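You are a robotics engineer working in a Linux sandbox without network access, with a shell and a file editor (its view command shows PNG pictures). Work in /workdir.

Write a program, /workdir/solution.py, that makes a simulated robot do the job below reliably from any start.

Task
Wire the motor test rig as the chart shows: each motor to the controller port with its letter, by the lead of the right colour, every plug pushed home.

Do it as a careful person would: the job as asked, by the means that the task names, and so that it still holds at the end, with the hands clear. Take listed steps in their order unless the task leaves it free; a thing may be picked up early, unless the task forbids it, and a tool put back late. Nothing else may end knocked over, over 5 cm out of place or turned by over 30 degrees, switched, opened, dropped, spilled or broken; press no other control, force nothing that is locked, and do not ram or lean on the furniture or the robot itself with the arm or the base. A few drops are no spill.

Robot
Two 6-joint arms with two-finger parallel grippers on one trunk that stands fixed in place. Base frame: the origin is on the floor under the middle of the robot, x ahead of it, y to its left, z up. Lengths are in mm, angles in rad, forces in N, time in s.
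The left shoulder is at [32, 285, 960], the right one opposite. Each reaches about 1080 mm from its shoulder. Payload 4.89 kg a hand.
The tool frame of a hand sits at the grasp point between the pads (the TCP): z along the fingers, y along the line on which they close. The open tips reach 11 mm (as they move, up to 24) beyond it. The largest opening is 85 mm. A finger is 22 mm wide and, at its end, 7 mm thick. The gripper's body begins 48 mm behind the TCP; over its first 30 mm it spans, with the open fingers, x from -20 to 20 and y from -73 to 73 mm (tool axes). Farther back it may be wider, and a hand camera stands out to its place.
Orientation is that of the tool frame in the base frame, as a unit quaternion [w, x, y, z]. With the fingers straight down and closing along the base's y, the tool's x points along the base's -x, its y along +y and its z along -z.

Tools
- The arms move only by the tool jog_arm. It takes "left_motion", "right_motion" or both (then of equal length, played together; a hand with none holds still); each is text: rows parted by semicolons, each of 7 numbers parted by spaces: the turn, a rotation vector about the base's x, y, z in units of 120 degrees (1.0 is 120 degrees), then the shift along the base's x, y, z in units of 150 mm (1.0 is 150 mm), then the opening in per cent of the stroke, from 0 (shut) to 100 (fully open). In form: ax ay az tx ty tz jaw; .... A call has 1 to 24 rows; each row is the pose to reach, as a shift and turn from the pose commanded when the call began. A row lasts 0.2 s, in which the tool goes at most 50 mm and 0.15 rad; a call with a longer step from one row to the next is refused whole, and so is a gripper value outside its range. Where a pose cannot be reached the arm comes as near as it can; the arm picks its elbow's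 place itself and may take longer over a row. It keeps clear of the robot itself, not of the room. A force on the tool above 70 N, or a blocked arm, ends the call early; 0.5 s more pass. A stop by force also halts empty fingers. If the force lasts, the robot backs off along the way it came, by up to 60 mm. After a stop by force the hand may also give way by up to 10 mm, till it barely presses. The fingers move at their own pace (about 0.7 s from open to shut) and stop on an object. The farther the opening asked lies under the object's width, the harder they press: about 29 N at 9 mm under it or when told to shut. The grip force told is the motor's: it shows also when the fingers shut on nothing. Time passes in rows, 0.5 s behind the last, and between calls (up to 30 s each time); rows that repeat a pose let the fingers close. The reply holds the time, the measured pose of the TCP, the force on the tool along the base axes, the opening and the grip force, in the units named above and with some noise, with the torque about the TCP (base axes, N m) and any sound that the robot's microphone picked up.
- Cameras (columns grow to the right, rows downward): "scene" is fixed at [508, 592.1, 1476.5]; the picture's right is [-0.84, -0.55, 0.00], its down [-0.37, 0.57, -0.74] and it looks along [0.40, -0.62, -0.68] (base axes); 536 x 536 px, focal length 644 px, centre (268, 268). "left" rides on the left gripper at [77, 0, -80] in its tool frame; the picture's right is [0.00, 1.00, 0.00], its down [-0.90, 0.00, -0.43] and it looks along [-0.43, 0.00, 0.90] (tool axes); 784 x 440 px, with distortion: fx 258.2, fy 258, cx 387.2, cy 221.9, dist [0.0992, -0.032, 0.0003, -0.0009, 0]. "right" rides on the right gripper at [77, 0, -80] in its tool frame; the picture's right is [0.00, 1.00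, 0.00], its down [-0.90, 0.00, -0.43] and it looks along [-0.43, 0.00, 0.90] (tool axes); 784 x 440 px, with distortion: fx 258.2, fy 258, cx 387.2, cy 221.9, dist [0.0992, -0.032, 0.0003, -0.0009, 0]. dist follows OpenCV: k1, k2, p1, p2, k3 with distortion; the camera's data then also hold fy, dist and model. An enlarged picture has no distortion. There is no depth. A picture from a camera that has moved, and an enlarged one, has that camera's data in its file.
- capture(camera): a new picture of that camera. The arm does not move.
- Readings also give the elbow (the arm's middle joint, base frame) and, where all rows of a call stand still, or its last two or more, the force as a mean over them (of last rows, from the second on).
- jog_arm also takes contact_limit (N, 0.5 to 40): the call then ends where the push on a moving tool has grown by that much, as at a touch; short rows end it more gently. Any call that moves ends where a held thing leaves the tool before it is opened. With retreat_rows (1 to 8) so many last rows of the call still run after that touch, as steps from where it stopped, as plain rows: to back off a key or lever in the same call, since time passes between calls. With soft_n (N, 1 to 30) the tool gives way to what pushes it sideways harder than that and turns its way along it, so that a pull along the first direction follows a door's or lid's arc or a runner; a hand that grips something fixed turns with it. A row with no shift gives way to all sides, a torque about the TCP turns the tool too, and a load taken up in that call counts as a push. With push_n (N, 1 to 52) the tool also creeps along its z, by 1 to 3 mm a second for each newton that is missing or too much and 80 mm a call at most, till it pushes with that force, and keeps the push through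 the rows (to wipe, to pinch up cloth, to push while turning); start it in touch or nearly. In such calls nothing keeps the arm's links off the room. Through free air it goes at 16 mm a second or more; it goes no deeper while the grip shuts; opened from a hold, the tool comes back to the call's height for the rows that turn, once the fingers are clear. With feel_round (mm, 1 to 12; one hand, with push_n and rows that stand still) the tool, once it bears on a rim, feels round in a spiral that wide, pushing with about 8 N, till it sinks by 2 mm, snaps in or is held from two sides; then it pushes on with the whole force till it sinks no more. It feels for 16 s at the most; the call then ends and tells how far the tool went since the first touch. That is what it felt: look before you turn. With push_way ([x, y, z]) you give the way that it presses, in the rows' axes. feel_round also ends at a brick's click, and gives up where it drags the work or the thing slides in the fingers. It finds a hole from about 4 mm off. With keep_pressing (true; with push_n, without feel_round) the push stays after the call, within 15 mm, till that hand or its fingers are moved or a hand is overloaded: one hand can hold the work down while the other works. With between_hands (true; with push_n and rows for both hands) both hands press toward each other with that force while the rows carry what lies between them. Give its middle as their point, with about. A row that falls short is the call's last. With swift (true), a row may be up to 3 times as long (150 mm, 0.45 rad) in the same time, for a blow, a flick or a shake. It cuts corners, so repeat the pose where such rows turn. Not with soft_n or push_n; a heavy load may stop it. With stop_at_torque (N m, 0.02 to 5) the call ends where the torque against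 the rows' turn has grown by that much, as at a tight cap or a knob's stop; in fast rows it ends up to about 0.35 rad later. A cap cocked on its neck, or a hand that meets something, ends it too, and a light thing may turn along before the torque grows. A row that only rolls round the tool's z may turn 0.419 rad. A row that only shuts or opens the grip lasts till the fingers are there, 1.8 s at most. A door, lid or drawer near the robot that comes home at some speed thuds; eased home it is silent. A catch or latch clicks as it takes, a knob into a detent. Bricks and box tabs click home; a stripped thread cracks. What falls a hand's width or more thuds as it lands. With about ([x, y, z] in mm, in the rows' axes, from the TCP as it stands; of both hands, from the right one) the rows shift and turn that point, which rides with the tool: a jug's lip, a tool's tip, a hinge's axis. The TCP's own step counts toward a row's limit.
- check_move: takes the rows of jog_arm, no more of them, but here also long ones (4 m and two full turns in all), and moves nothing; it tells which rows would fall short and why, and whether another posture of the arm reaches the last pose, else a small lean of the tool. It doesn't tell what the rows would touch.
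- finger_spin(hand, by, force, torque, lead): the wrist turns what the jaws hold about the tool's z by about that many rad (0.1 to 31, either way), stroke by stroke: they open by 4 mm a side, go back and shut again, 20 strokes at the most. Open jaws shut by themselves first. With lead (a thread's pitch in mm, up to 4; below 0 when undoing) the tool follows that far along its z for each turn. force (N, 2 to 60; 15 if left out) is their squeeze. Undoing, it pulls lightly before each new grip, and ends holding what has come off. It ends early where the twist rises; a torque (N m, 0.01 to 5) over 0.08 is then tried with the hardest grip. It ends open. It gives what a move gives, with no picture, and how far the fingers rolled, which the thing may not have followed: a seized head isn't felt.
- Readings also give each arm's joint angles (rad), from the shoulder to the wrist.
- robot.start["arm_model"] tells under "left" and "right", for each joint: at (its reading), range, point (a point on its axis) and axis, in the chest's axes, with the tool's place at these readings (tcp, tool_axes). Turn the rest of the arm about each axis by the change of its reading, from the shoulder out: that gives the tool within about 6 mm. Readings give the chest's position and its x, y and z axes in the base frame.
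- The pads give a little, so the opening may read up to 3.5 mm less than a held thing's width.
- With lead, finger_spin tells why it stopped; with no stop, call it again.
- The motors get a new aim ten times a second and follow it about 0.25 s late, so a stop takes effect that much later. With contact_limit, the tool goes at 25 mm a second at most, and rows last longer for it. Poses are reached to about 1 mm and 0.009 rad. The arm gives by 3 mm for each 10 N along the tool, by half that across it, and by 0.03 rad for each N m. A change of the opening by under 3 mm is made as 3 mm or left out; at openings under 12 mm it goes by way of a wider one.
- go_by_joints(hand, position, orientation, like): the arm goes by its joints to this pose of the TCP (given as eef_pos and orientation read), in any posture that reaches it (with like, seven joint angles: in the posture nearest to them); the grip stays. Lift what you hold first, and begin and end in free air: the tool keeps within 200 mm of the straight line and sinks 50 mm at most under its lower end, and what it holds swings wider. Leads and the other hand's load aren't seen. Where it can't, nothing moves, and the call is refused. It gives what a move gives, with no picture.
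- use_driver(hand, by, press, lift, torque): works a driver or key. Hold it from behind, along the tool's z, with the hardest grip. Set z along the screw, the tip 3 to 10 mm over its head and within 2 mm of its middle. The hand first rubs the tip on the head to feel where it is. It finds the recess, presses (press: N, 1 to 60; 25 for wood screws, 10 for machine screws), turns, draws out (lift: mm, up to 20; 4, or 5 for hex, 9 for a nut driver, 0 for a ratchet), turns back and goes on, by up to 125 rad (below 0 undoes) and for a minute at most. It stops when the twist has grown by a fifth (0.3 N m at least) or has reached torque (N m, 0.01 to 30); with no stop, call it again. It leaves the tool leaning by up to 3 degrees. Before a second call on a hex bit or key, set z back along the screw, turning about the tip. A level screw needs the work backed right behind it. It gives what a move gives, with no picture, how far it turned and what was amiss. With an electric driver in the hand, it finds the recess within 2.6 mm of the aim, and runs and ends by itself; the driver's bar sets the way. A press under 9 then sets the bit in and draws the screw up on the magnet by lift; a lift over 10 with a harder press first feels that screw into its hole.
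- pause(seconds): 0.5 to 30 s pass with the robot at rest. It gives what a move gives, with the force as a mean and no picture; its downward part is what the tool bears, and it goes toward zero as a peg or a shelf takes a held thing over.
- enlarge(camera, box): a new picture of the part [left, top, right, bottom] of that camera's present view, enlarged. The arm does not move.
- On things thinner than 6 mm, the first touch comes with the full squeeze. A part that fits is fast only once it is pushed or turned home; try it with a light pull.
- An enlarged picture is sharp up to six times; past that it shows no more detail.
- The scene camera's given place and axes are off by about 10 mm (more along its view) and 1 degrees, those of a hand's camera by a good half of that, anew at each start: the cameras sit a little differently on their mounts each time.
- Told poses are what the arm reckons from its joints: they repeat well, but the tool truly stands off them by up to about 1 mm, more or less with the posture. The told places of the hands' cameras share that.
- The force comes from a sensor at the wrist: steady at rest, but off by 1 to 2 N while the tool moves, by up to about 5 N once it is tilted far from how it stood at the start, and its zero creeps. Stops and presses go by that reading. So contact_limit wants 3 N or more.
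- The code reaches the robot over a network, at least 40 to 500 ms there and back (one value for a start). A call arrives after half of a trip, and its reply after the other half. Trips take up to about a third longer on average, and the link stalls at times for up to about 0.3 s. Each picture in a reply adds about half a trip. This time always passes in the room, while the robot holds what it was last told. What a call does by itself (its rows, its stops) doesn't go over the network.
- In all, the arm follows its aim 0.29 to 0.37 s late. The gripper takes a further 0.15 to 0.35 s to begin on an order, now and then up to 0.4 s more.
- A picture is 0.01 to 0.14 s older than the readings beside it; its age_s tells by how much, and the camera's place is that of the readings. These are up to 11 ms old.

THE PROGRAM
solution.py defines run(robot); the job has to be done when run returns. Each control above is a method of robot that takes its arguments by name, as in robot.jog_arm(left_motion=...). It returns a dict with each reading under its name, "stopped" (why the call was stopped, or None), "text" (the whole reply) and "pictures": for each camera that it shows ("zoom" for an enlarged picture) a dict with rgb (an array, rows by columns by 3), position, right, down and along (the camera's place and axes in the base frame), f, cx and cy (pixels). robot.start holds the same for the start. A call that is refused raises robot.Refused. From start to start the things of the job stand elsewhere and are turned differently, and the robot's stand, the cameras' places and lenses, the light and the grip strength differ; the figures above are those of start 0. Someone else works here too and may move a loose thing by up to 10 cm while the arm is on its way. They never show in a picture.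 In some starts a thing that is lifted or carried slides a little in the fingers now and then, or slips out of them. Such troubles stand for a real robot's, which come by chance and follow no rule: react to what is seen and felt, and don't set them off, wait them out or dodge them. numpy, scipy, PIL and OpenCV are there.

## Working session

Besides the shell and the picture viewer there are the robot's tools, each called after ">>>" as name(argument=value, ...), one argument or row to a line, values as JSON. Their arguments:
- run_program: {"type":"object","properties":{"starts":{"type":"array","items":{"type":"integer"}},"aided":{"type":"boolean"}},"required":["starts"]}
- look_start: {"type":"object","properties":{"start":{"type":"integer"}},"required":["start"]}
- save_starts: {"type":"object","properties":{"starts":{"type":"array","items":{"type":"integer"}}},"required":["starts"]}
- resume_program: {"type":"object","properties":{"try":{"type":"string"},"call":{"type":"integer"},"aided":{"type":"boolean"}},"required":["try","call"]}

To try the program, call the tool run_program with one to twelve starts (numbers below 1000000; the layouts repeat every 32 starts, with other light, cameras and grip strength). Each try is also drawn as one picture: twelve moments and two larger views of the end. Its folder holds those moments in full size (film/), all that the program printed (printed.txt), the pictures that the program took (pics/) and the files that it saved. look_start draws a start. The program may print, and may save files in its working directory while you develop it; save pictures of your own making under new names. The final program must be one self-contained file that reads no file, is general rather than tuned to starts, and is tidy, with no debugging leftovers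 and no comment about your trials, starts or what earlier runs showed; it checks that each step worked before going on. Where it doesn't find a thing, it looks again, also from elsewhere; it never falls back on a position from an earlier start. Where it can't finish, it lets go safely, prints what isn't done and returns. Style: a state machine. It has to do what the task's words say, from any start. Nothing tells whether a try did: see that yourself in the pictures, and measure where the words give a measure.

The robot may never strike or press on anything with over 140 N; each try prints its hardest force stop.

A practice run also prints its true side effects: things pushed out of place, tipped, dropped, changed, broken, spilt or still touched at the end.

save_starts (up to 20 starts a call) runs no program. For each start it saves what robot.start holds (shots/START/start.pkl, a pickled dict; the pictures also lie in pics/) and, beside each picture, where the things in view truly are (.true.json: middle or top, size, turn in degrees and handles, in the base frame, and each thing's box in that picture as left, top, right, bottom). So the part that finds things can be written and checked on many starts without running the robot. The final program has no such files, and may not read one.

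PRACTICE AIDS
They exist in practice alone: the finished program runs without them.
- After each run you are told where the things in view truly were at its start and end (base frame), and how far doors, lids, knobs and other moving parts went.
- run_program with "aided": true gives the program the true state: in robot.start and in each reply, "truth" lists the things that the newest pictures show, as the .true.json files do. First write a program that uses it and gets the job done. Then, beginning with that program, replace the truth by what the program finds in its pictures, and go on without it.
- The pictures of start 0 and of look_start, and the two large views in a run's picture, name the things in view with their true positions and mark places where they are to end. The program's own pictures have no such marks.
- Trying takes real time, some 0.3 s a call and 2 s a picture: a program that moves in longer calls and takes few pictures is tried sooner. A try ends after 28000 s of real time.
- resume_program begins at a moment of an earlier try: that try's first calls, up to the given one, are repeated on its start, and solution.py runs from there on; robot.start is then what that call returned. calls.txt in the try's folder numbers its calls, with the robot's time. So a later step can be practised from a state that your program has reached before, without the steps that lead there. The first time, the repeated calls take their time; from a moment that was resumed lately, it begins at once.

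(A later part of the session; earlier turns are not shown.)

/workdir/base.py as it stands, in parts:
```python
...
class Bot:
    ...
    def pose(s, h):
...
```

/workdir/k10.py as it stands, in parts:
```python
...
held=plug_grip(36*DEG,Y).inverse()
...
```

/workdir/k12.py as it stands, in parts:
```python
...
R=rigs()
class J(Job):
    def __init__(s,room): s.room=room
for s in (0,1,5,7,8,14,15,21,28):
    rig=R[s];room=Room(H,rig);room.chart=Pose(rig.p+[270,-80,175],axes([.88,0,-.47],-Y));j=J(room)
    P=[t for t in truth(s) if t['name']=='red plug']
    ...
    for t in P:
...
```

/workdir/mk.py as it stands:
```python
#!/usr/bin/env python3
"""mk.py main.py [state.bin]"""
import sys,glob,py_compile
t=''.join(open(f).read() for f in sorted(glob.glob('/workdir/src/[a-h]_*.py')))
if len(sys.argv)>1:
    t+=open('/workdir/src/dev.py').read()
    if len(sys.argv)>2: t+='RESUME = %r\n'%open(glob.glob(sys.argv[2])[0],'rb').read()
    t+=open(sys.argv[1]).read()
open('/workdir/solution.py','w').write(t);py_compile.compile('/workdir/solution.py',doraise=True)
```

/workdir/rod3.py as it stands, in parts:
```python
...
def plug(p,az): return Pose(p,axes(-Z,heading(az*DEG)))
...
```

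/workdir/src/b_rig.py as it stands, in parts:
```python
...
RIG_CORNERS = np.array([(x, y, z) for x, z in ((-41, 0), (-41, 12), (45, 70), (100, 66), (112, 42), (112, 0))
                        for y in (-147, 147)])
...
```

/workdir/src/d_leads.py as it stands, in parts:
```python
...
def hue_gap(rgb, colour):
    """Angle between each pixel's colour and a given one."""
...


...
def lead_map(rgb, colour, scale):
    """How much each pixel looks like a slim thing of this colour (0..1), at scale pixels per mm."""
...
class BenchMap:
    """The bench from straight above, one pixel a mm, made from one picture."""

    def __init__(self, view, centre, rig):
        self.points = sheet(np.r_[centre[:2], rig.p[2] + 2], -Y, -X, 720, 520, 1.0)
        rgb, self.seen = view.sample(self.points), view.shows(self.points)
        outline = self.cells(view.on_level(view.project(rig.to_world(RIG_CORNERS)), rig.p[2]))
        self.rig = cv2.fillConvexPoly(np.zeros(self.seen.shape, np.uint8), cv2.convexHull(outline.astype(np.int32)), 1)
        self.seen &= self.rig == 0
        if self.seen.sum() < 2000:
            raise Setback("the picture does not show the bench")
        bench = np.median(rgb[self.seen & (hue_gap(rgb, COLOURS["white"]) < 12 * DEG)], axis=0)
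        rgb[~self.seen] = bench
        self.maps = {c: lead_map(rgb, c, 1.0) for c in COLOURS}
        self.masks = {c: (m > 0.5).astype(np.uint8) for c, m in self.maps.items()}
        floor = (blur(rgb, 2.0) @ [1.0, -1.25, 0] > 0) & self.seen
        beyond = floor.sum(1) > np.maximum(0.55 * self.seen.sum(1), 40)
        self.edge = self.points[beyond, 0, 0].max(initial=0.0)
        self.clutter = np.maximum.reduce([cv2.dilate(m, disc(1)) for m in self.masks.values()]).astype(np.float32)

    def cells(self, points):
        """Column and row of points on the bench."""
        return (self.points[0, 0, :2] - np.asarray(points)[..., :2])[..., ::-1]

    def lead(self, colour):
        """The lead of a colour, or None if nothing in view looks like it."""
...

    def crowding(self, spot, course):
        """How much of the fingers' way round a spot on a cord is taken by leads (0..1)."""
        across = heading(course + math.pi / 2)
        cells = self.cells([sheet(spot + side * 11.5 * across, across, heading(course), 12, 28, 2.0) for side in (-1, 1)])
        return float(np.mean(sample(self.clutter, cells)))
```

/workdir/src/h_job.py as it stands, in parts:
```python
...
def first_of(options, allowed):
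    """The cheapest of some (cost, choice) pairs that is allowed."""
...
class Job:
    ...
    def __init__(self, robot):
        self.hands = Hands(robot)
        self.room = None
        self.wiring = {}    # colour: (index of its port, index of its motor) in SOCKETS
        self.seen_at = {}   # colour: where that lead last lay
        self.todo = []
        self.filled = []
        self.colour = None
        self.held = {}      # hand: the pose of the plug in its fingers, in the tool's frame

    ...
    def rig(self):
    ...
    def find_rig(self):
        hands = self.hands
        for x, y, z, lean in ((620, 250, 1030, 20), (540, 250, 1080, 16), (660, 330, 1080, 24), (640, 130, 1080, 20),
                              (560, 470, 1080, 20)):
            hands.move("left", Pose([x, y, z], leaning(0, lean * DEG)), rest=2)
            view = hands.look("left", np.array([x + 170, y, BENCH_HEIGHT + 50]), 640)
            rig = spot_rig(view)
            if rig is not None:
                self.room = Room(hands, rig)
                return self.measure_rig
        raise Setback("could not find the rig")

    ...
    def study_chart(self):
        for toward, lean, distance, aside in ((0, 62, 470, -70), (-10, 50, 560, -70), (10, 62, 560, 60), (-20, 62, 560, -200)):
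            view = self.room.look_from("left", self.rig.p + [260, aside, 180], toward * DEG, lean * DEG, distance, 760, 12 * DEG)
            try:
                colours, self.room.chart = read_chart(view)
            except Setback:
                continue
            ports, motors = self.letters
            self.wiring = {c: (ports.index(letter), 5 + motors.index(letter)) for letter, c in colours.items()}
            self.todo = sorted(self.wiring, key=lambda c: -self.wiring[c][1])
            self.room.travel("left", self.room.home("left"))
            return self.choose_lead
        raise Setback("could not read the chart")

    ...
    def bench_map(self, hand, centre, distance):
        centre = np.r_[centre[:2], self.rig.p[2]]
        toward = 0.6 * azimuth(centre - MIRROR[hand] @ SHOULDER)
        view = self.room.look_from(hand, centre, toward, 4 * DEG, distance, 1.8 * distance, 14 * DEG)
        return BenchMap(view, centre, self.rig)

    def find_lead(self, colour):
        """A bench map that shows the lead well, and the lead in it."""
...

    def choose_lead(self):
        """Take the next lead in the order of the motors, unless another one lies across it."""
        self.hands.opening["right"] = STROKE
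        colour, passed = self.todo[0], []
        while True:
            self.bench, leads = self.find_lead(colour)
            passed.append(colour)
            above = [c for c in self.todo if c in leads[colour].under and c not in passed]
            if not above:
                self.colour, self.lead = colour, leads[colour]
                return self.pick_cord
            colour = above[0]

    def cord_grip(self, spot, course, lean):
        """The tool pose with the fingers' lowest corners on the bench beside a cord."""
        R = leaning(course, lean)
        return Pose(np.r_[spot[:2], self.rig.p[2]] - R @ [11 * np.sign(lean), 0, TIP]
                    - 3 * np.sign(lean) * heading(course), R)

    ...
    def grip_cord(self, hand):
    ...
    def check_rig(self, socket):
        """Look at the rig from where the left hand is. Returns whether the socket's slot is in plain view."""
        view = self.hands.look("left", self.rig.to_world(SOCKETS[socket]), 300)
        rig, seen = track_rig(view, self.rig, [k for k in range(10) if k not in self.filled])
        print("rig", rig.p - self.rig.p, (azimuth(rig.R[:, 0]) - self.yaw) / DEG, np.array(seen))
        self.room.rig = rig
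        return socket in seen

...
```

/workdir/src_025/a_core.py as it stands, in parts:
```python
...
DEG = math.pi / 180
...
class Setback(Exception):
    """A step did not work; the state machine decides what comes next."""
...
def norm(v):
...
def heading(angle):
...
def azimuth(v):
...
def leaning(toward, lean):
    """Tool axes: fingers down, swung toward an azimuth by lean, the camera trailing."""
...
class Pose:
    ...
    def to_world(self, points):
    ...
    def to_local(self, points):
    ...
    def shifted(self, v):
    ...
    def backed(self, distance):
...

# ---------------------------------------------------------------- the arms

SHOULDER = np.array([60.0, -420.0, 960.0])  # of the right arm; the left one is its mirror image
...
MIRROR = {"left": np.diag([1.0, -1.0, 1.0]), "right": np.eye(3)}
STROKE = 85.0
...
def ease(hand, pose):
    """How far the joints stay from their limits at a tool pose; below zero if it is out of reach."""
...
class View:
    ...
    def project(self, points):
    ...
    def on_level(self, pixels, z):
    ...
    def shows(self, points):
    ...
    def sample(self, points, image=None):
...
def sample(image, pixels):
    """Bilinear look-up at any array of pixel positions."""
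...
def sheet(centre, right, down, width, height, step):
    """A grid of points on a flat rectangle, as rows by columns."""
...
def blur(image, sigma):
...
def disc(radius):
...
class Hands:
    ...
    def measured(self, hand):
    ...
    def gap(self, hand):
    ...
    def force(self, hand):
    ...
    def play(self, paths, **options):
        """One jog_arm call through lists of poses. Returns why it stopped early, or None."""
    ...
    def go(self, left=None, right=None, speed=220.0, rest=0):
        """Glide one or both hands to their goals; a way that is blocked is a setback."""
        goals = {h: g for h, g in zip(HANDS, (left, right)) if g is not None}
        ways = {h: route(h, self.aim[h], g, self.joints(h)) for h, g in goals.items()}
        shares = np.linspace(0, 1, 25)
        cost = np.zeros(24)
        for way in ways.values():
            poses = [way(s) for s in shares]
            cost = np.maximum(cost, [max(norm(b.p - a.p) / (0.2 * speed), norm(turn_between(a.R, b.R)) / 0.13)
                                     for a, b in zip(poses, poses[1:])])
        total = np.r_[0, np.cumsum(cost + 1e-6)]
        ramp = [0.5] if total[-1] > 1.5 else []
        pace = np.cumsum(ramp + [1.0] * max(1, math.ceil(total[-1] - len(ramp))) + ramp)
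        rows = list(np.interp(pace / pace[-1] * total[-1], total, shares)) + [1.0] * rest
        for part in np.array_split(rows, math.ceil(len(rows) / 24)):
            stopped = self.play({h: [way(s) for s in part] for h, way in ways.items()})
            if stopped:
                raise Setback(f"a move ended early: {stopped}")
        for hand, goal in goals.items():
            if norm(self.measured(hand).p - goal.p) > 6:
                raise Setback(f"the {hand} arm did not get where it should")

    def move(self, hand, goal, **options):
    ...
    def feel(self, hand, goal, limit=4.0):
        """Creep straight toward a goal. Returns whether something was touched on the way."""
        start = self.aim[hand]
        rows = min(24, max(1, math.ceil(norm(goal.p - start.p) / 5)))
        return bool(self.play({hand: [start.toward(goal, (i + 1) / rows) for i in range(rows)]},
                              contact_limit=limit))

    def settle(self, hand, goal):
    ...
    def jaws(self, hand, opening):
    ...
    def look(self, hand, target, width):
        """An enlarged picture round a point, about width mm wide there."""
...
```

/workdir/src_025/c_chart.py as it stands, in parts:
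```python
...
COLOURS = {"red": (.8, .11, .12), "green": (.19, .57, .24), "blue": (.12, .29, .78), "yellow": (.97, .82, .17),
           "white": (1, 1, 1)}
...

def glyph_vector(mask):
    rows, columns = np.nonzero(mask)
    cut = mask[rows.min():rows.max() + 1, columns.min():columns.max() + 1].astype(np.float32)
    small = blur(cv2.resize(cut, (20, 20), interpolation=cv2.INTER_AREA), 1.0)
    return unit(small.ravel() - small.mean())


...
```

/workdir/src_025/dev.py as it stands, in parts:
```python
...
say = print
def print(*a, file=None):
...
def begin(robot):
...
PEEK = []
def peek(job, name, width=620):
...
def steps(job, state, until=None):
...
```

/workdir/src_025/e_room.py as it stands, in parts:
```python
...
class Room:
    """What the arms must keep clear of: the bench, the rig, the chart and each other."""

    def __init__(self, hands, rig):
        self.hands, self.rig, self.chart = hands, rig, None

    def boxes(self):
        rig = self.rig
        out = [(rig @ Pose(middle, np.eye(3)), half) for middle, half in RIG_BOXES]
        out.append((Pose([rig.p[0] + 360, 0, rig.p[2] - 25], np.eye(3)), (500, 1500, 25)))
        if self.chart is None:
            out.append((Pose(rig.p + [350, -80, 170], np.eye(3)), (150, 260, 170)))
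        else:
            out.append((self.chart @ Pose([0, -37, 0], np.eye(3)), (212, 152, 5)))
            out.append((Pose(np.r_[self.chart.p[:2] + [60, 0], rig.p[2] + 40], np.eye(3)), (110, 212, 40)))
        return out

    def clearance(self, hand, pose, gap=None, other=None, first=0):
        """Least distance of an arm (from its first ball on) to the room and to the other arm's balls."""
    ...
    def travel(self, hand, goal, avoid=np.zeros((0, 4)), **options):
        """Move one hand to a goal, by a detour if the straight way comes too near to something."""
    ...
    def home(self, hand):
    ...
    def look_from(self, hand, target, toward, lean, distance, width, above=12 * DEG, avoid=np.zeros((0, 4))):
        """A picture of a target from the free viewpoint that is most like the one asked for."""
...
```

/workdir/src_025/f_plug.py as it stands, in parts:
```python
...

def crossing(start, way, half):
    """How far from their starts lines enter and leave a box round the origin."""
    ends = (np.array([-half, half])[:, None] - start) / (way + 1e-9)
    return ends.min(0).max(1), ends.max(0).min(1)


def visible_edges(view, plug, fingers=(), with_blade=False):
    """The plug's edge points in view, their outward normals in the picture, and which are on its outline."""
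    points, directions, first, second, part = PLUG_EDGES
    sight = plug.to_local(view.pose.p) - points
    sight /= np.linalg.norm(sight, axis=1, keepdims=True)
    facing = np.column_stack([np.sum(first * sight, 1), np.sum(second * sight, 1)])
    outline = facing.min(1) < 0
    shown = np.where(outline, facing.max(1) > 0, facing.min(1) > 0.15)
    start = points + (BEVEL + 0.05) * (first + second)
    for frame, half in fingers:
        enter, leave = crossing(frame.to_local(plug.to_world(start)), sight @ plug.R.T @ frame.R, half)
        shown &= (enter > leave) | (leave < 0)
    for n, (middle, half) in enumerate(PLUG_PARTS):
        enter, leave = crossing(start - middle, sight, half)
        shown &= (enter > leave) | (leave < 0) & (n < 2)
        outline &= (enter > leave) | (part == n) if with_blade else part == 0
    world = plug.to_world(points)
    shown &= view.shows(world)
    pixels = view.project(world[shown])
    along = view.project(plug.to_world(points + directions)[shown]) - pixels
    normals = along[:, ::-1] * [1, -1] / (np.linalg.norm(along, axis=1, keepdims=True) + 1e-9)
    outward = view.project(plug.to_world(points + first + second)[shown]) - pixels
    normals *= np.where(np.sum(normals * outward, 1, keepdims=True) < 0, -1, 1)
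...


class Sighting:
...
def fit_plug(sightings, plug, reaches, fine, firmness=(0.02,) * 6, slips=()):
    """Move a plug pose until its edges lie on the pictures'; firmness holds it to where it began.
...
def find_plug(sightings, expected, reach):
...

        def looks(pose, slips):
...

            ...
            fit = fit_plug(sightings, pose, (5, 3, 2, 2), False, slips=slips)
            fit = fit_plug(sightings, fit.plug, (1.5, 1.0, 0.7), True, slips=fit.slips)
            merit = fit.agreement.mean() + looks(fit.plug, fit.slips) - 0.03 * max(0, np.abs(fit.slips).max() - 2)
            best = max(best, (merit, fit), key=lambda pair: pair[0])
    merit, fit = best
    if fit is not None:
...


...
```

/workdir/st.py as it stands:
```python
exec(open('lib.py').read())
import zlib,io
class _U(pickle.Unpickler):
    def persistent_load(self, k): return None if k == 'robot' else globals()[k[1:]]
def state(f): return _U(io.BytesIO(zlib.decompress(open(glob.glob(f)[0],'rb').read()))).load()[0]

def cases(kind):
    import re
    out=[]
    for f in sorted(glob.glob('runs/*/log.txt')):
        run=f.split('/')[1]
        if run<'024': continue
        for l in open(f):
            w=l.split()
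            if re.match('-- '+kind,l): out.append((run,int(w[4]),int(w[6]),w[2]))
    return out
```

View /workdir/v/a.jpg

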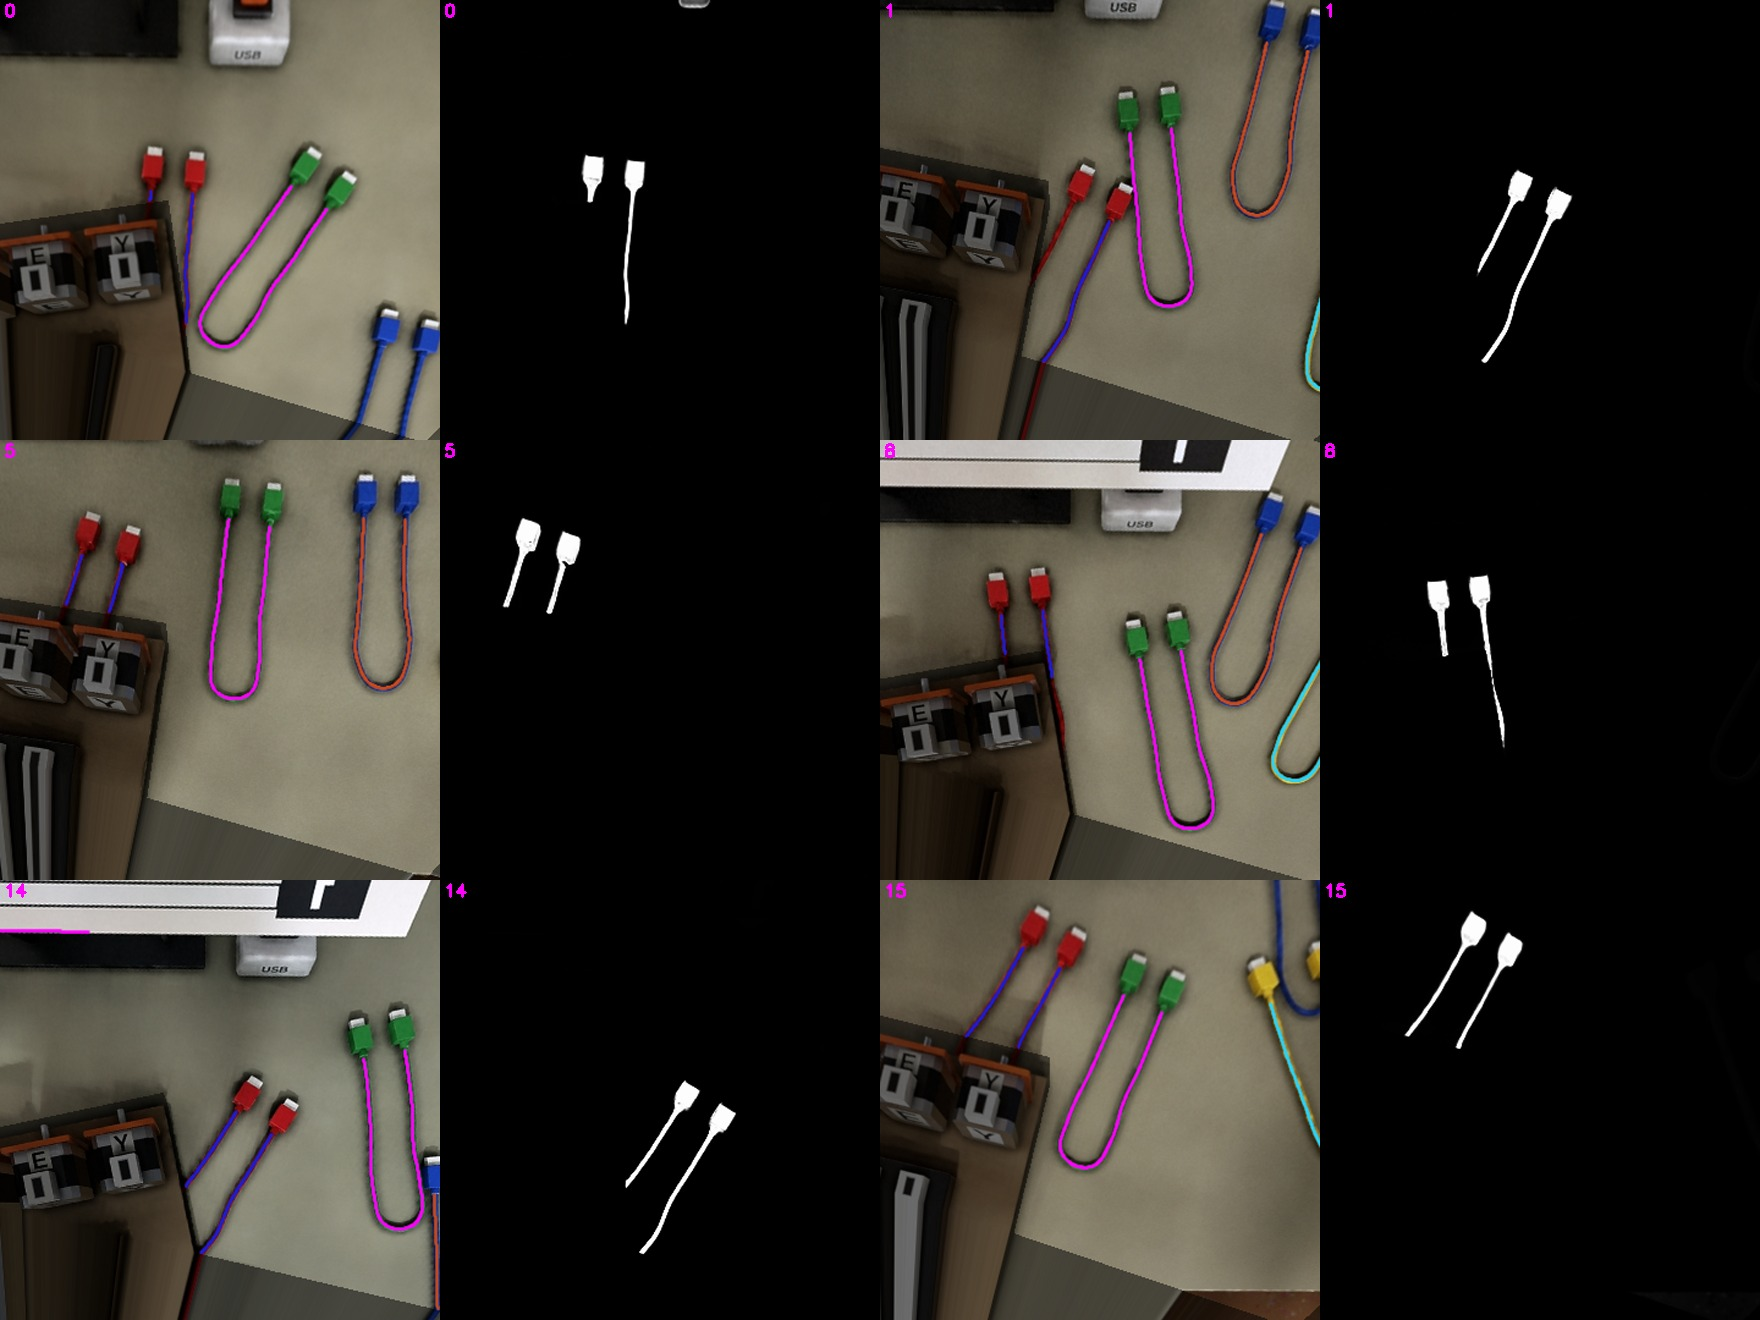

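```bash
cd /workdir && cat > ed.py <<'E'
def sub(f,a,b):
    t=open(f).read();assert t.count(a)==1,(f,a,t.count(a));open(f,'w').write(t.replace(a,b))
def cut(f,a,b,new):
    t=open(f).read();assert t.count(a)==1,(f,a,t.count(a));i=t.index(a);j=t.index(b,i) if b else len(t);open(f,'w').write(t[:i]+new+t[j:])
A,B,C,D,E,F,H=['/workdir/src/'+n+'.py' for n in 'a_core b_rig c_chart d_leads e_room f_plug h_job'.split()]
E
python3 - <<'E'
from ed import *
# crossing() moves to the geometry
cut(F,'def crossing(','def visible_edges','')
sub(A,'''# ---------------------------------------------------------------- the arms
''','''def crossing(start, way, half):
    """How far from their starts lines enter and leave a box round the origin."""
    half = np.asarray(half)
    first, second = (-half - start) / (way + 1e-9), (half - start) / (way + 1e-9)
    return np.minimum(first, second).max(-1), np.maximum(first, second).min(-1)


# ---------------------------------------------------------------- the arms
''')
sub(A,'''        return bool(self.play({hand: [start.toward(goal, (i + 1) / rows) for i in range(rows)]},
                              contact_limit=limit))
''','''        if self.play({hand: [start.toward(goal, (i + 1) / rows) for i in range(rows)]}, contact_limit=limit):
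            return True
        self.check_arrival(hand, goal, 12)
        return False
''')
sub(A,'''            if norm(self.measured(hand).p - goal.p) > 6:
                raise Setback(f"the {hand} arm did not get where it should")
''','''            self.check_arrival(hand, goal, 6)

    def check_arrival(self, hand, goal, tolerance):
        if norm(self.measured(hand).p - goal.p) > tolerance:
            self.aim[hand] = self.measured(hand)
            raise Setback(f"the {hand} arm did not get where it should")
''')
sub(C,'''

def glyph_vector''','''CHART_SHEET = (Pose([0, -37, 0], np.eye(3)), (212, 152, 5))  # its middle and half size, in the chart's frame


def glyph_vector''')
sub(E,'out.append((self.chart @ Pose([0, -37, 0], np.eye(3)), (212, 152, 5)))','out.append((self.chart @ CHART_SHEET[0], CHART_SHEET[1]))')
cut(D,'    def __init__(self, view, centre, rig):','    def cells','''    def __init__(self, view, centre, rig, chart):
        self.points = sheet(np.r_[centre[:2], rig.p[2] + 2], -Y, -X, 720, 520, 1.0)
        rgb, self.seen = view.sample(self.points), view.shows(self.points)
        outline = self.cells(view.on_level(view.project(rig.to_world(RIG_CORNERS)), rig.p[2]))
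        self.rig = cv2.fillConvexPoly(np.zeros(self.seen.shape, np.uint8), cv2.convexHull(outline.astype(np.int32)), 1)
        paper = chart @ CHART_SHEET[0]
        eye = paper.to_local(view.pose.p)
        enter, leave = crossing(eye, paper.to_local(self.points) - eye, np.add(CHART_SHEET[1], 3))
        self.seen &= (self.rig == 0) & ((enter > leave) | (leave < 0))
        plain = self.seen & (hue_gap(rgb, COLOURS["white"]) < 12 * DEG)
        if plain.sum() < 2000:
            raise Setback("the picture does not show the bench")
        bench = np.median(rgb[plain], axis=0)
        rgb[~self.seen] = bench
        self.maps = {c: lead_map(rgb, c, 1.0) for c in COLOURS}
        self.masks = {c: (m > 0.5).astype(np.uint8) for c, m in self.maps.items()}
        self.clutter = np.maximum.reduce([cv2.dilate(m, disc(1)) for m in self.masks.values()]).astype(np.float32)
        rgb = blur(rgb, 2.0)
        floor = (rgb @ [1.0, -1.25, 0] > 0) & self.seen
        beyond = floor.sum(1) > np.maximum(0.55 * self.seen.sum(1), 40)
        self.edge = self.points[beyond, 0, 0].max(initial=0.0)
        self.bare = self.seen & (hue_gap(rgb, bench) < 8 * DEG) & (rgb.max(2) > 0.4 * bench.max()) & (self.clutter == 0)

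''')
sub(D,'''    def crowding(''','''    def unfit(self, colour):
        """How bad each pixel is as a place for the lead of a colour."""
        own = cv2.dilate(self.masks[colour], disc(5)) > 0
        taken = cv2.dilate((~self.bare & ~own).astype(np.uint8), disc(5))
        return (taken + 4 * (cv2.dilate(self.rig, disc(12)) | (self.points[..., 0] < self.edge + 10))).astype(np.float32)

    def crowding(''')
sub(F,'''            fit = fit_plug(sightings, fit.plug, (1.5, 1.0, 0.7), True, slips=fit.slips)
            merit = fit.agreement.mean() + looks(fit.plug, fit.slips) - 0.03 * max(0, np.abs(fit.slips).max() - 2)
            best = max(best, (merit, fit), key=lambda pair: pair[0])
''','''            for plug in (fit.plug, fit.plug.backed(3)):
                fine = fit_plug(sightings, plug, (1.5, 1.0, 0.7), True, slips=fit.slips)
                merit = fine.agreement.mean() + looks(fine.plug, fine.slips) - 0.03 * max(0, np.abs(fine.slips).max() - 2)
                best = max(best, (merit, fine), key=lambda pair: pair[0])
''')
sub(H,'''            self.room.travel("left", self.room.home("left"))
            return self.choose_lead
''','''            return self.clear_rig
''')
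sub(H,'return BenchMap(view, centre, self.rig)','''return BenchMap(view, centre, self.rig, self.room.chart)

    def clear_rig(self):
        """Before any wiring is in the way: see whether the rig stands on a lead."""
        pinned = []
        for centre in ([130, -170, 0], [30, -200, 0]):
            bench = self.bench_map("left", self.rig.to_world(centre), 330)
            leads = {colour: bench.lead(colour) for colour in self.todo}
            pinned += [(colour, bench, lead) for colour, lead in leads.items() if lead and lead.pinned]
        if pinned:
            self.colour, self.bench, self.lead = max(pinned, key=lambda found: found[2].score)
            return self.draw_out
        self.room.travel("left", self.room.home("left"))
        return self.choose_lead

    def draw_out(self):
        """The left hand pulls a lead from under the rig, slantwise so that the rig is neither dragged nor lifted."""
        hands, room = self.hands, self.room
        beside = self.bench_map("left", self.rig.p + [10, -300, 0], 480)
        self.grip_cord("left")
        start, options = hands.aim["left"], []
        for x, y, lean in itertools.product((150, 110, 70, 30), (-340, -310), (20, 30, 40, 50)):
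            end = self.rig.to_world([x, y, 190])
            options.append((y - 0.5 * x + lean, Pose(end, leaning(azimuth(end - MIRROR["left"] @ SHOULDER), lean * DEG))))
        end = first_of(options, lambda pose: room.clearance("left", pose) > 30 and all(
            ease("left", start.toward(pose, share)) > 0.05 for share in np.linspace(0.1, 1, 10)))
        print("draw", self.rig.to_local(end.p), math.acos(-end.R[2, 2]) / DEG)
        if hands.feel("left", end, 22.0):
            raise Setback(f"the {self.colour} lead does not come free")
        print(hands.force("left"), hands.gap("left"))
        self.lay_down("left", beside)
        room.travel("left", room.home("left"))
        return self.find_rig

    def lay_down(self, hand, bench):
        """Lay the lead that a hand holds out flat on the freest strip of the bench, and let go."""
        hands, room = self.hands, self.room
        unfit, options = bench.unfit(self.colour), []
        for x, y, swing in itertools.product(range(-60, 141, 20), range(-190, -560, -30), range(-120, 121, 15)):
            end = self.rig.p + [x, y, 0]
            toward = azimuth(end - MIRROR[hand] @ SHOULDER)
            course = toward + swing * DEG + math.pi * (hand in self.held)
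            strip = sheet(end - 105 * heading(course), heading(course), heading(course + math.pi / 2), 360, 64, 8.0)
            cost = 500 * sample(unfit, bench.cells(strip)).mean() + 0.1 * abs(swing) + max(0, norm(end - SHOULDER) - 860)
            options += [(cost + 0.2 * lean, (end, toward + np.clip(swing, -60, 60) * DEG, lean * DEG, course))
                        for lean in (10, 25, 40)]

        def way(end, toward, lean, course):
            low = self.cord_grip(end, toward, lean).shifted(12 * Z)
            high = low.shifted(255 * (Z - 0.95 * heading(course)))
            return [high.toward(low, share) for share in np.linspace(0, 1, 5)]

        high, *_, low = way(*first_of(options, lambda choice: all(
            ease(hand, pose) > 0.08 and room.clearance(hand, pose, 35) > 6 for pose in way(*choice))))
        print("lay", self.rig.to_local(high.p), self.rig.to_local(low.p), min(o[0] for o in options))
        room.travel(hand, high, speed=100.0, rest=4)
        hands.move(hand, low, speed=80.0)
        hands.jaws(hand, 35.0)
        self.held.pop(hand, None)
        hands.move(hand, low.shifted(30 * Z).backed(70), speed=100.0)''')
sub(H,'''                self.room = Room(hands, rig)
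''','''                self.room.rig = rig
''')
sub(H,'self.room = None','self.room = Room(self.hands)')
sub(E,'''    def __init__(self, hands, rig):
        self.hands, self.rig, self.chart = hands, rig, None''','''    def __init__(self, hands):
        self.hands, self.rig, self.chart = hands, None, None''')
cut(H,'    def choose_lead','    def cord_grip','''    def choose_lead(self):
        """The leads are taken in the order of their motors from right to left, which leaves the left hand room."""
        self.hands.opening["right"] = STROKE
        self.colour, self.held = self.todo[0], {}
        self.bench, leads = self.find_lead(self.colour)
        self.lead = leads[self.colour]
        print("lead", round(self.lead.score), self.lead.under, self.lead.touching, self.lead.pinned)
        return self.pick_cord

''')
E
sed -i 's/Room(H,rig)/mkroom(rig)/' k1.py k10.py k12.py; sed -i "s/^class H:.*/&\ndef mkroom(rig):\n    r=Room(H);r.rig=rig;return r/" k1.py
cat > src/probe8.py <<'E'
PEEK += ['draw_out']
def run(robot):
    job, state = begin(robot)
    try:
        state = steps(job, state, 'choose_lead')
        hands, room = job.hands, job.room
        while len(job.todo) > 1:
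            state = steps(job, job.choose_lead, 'take_first')
            top = hands.aim['right'].p
            peek(job, 'lift_' + job.colour, 700)
            if job.lead.touching - {'white'} or job.lead.under or 1:
                hands.opening['left'] = 60.
                room.look_from('left', top - 215 * Z, -70 * DEG, 32 * DEG, 330, 560, 8 * DEG)
                hands.look('right', top - 250 * Z, 500)
                room.travel('left', room.home('left'))
            hands.move('right', Pose([job.rig.p[0] - 10 + 40 * len(job.todo) - 80, -560, 1070], leaning(-80 * DEG, 10 * DEG)), speed=150.)
            hands.move('right', hands.aim['right'].shifted([0, -240, -250]), speed=150.)
            hands.jaws('right', 40.)
            hands.move('right', hands.aim['right'].shifted([0, 0, 200]))
            job.todo.pop(0)
        job.choose_lead()
    except Setback as e:
        import traceback; print(traceback.format_exc()[-700:]); peek(job, 'fail'); say('SETBACK', job.colour, e)
E
./mk.py src/probe8.py
```

```text
(no output)
```

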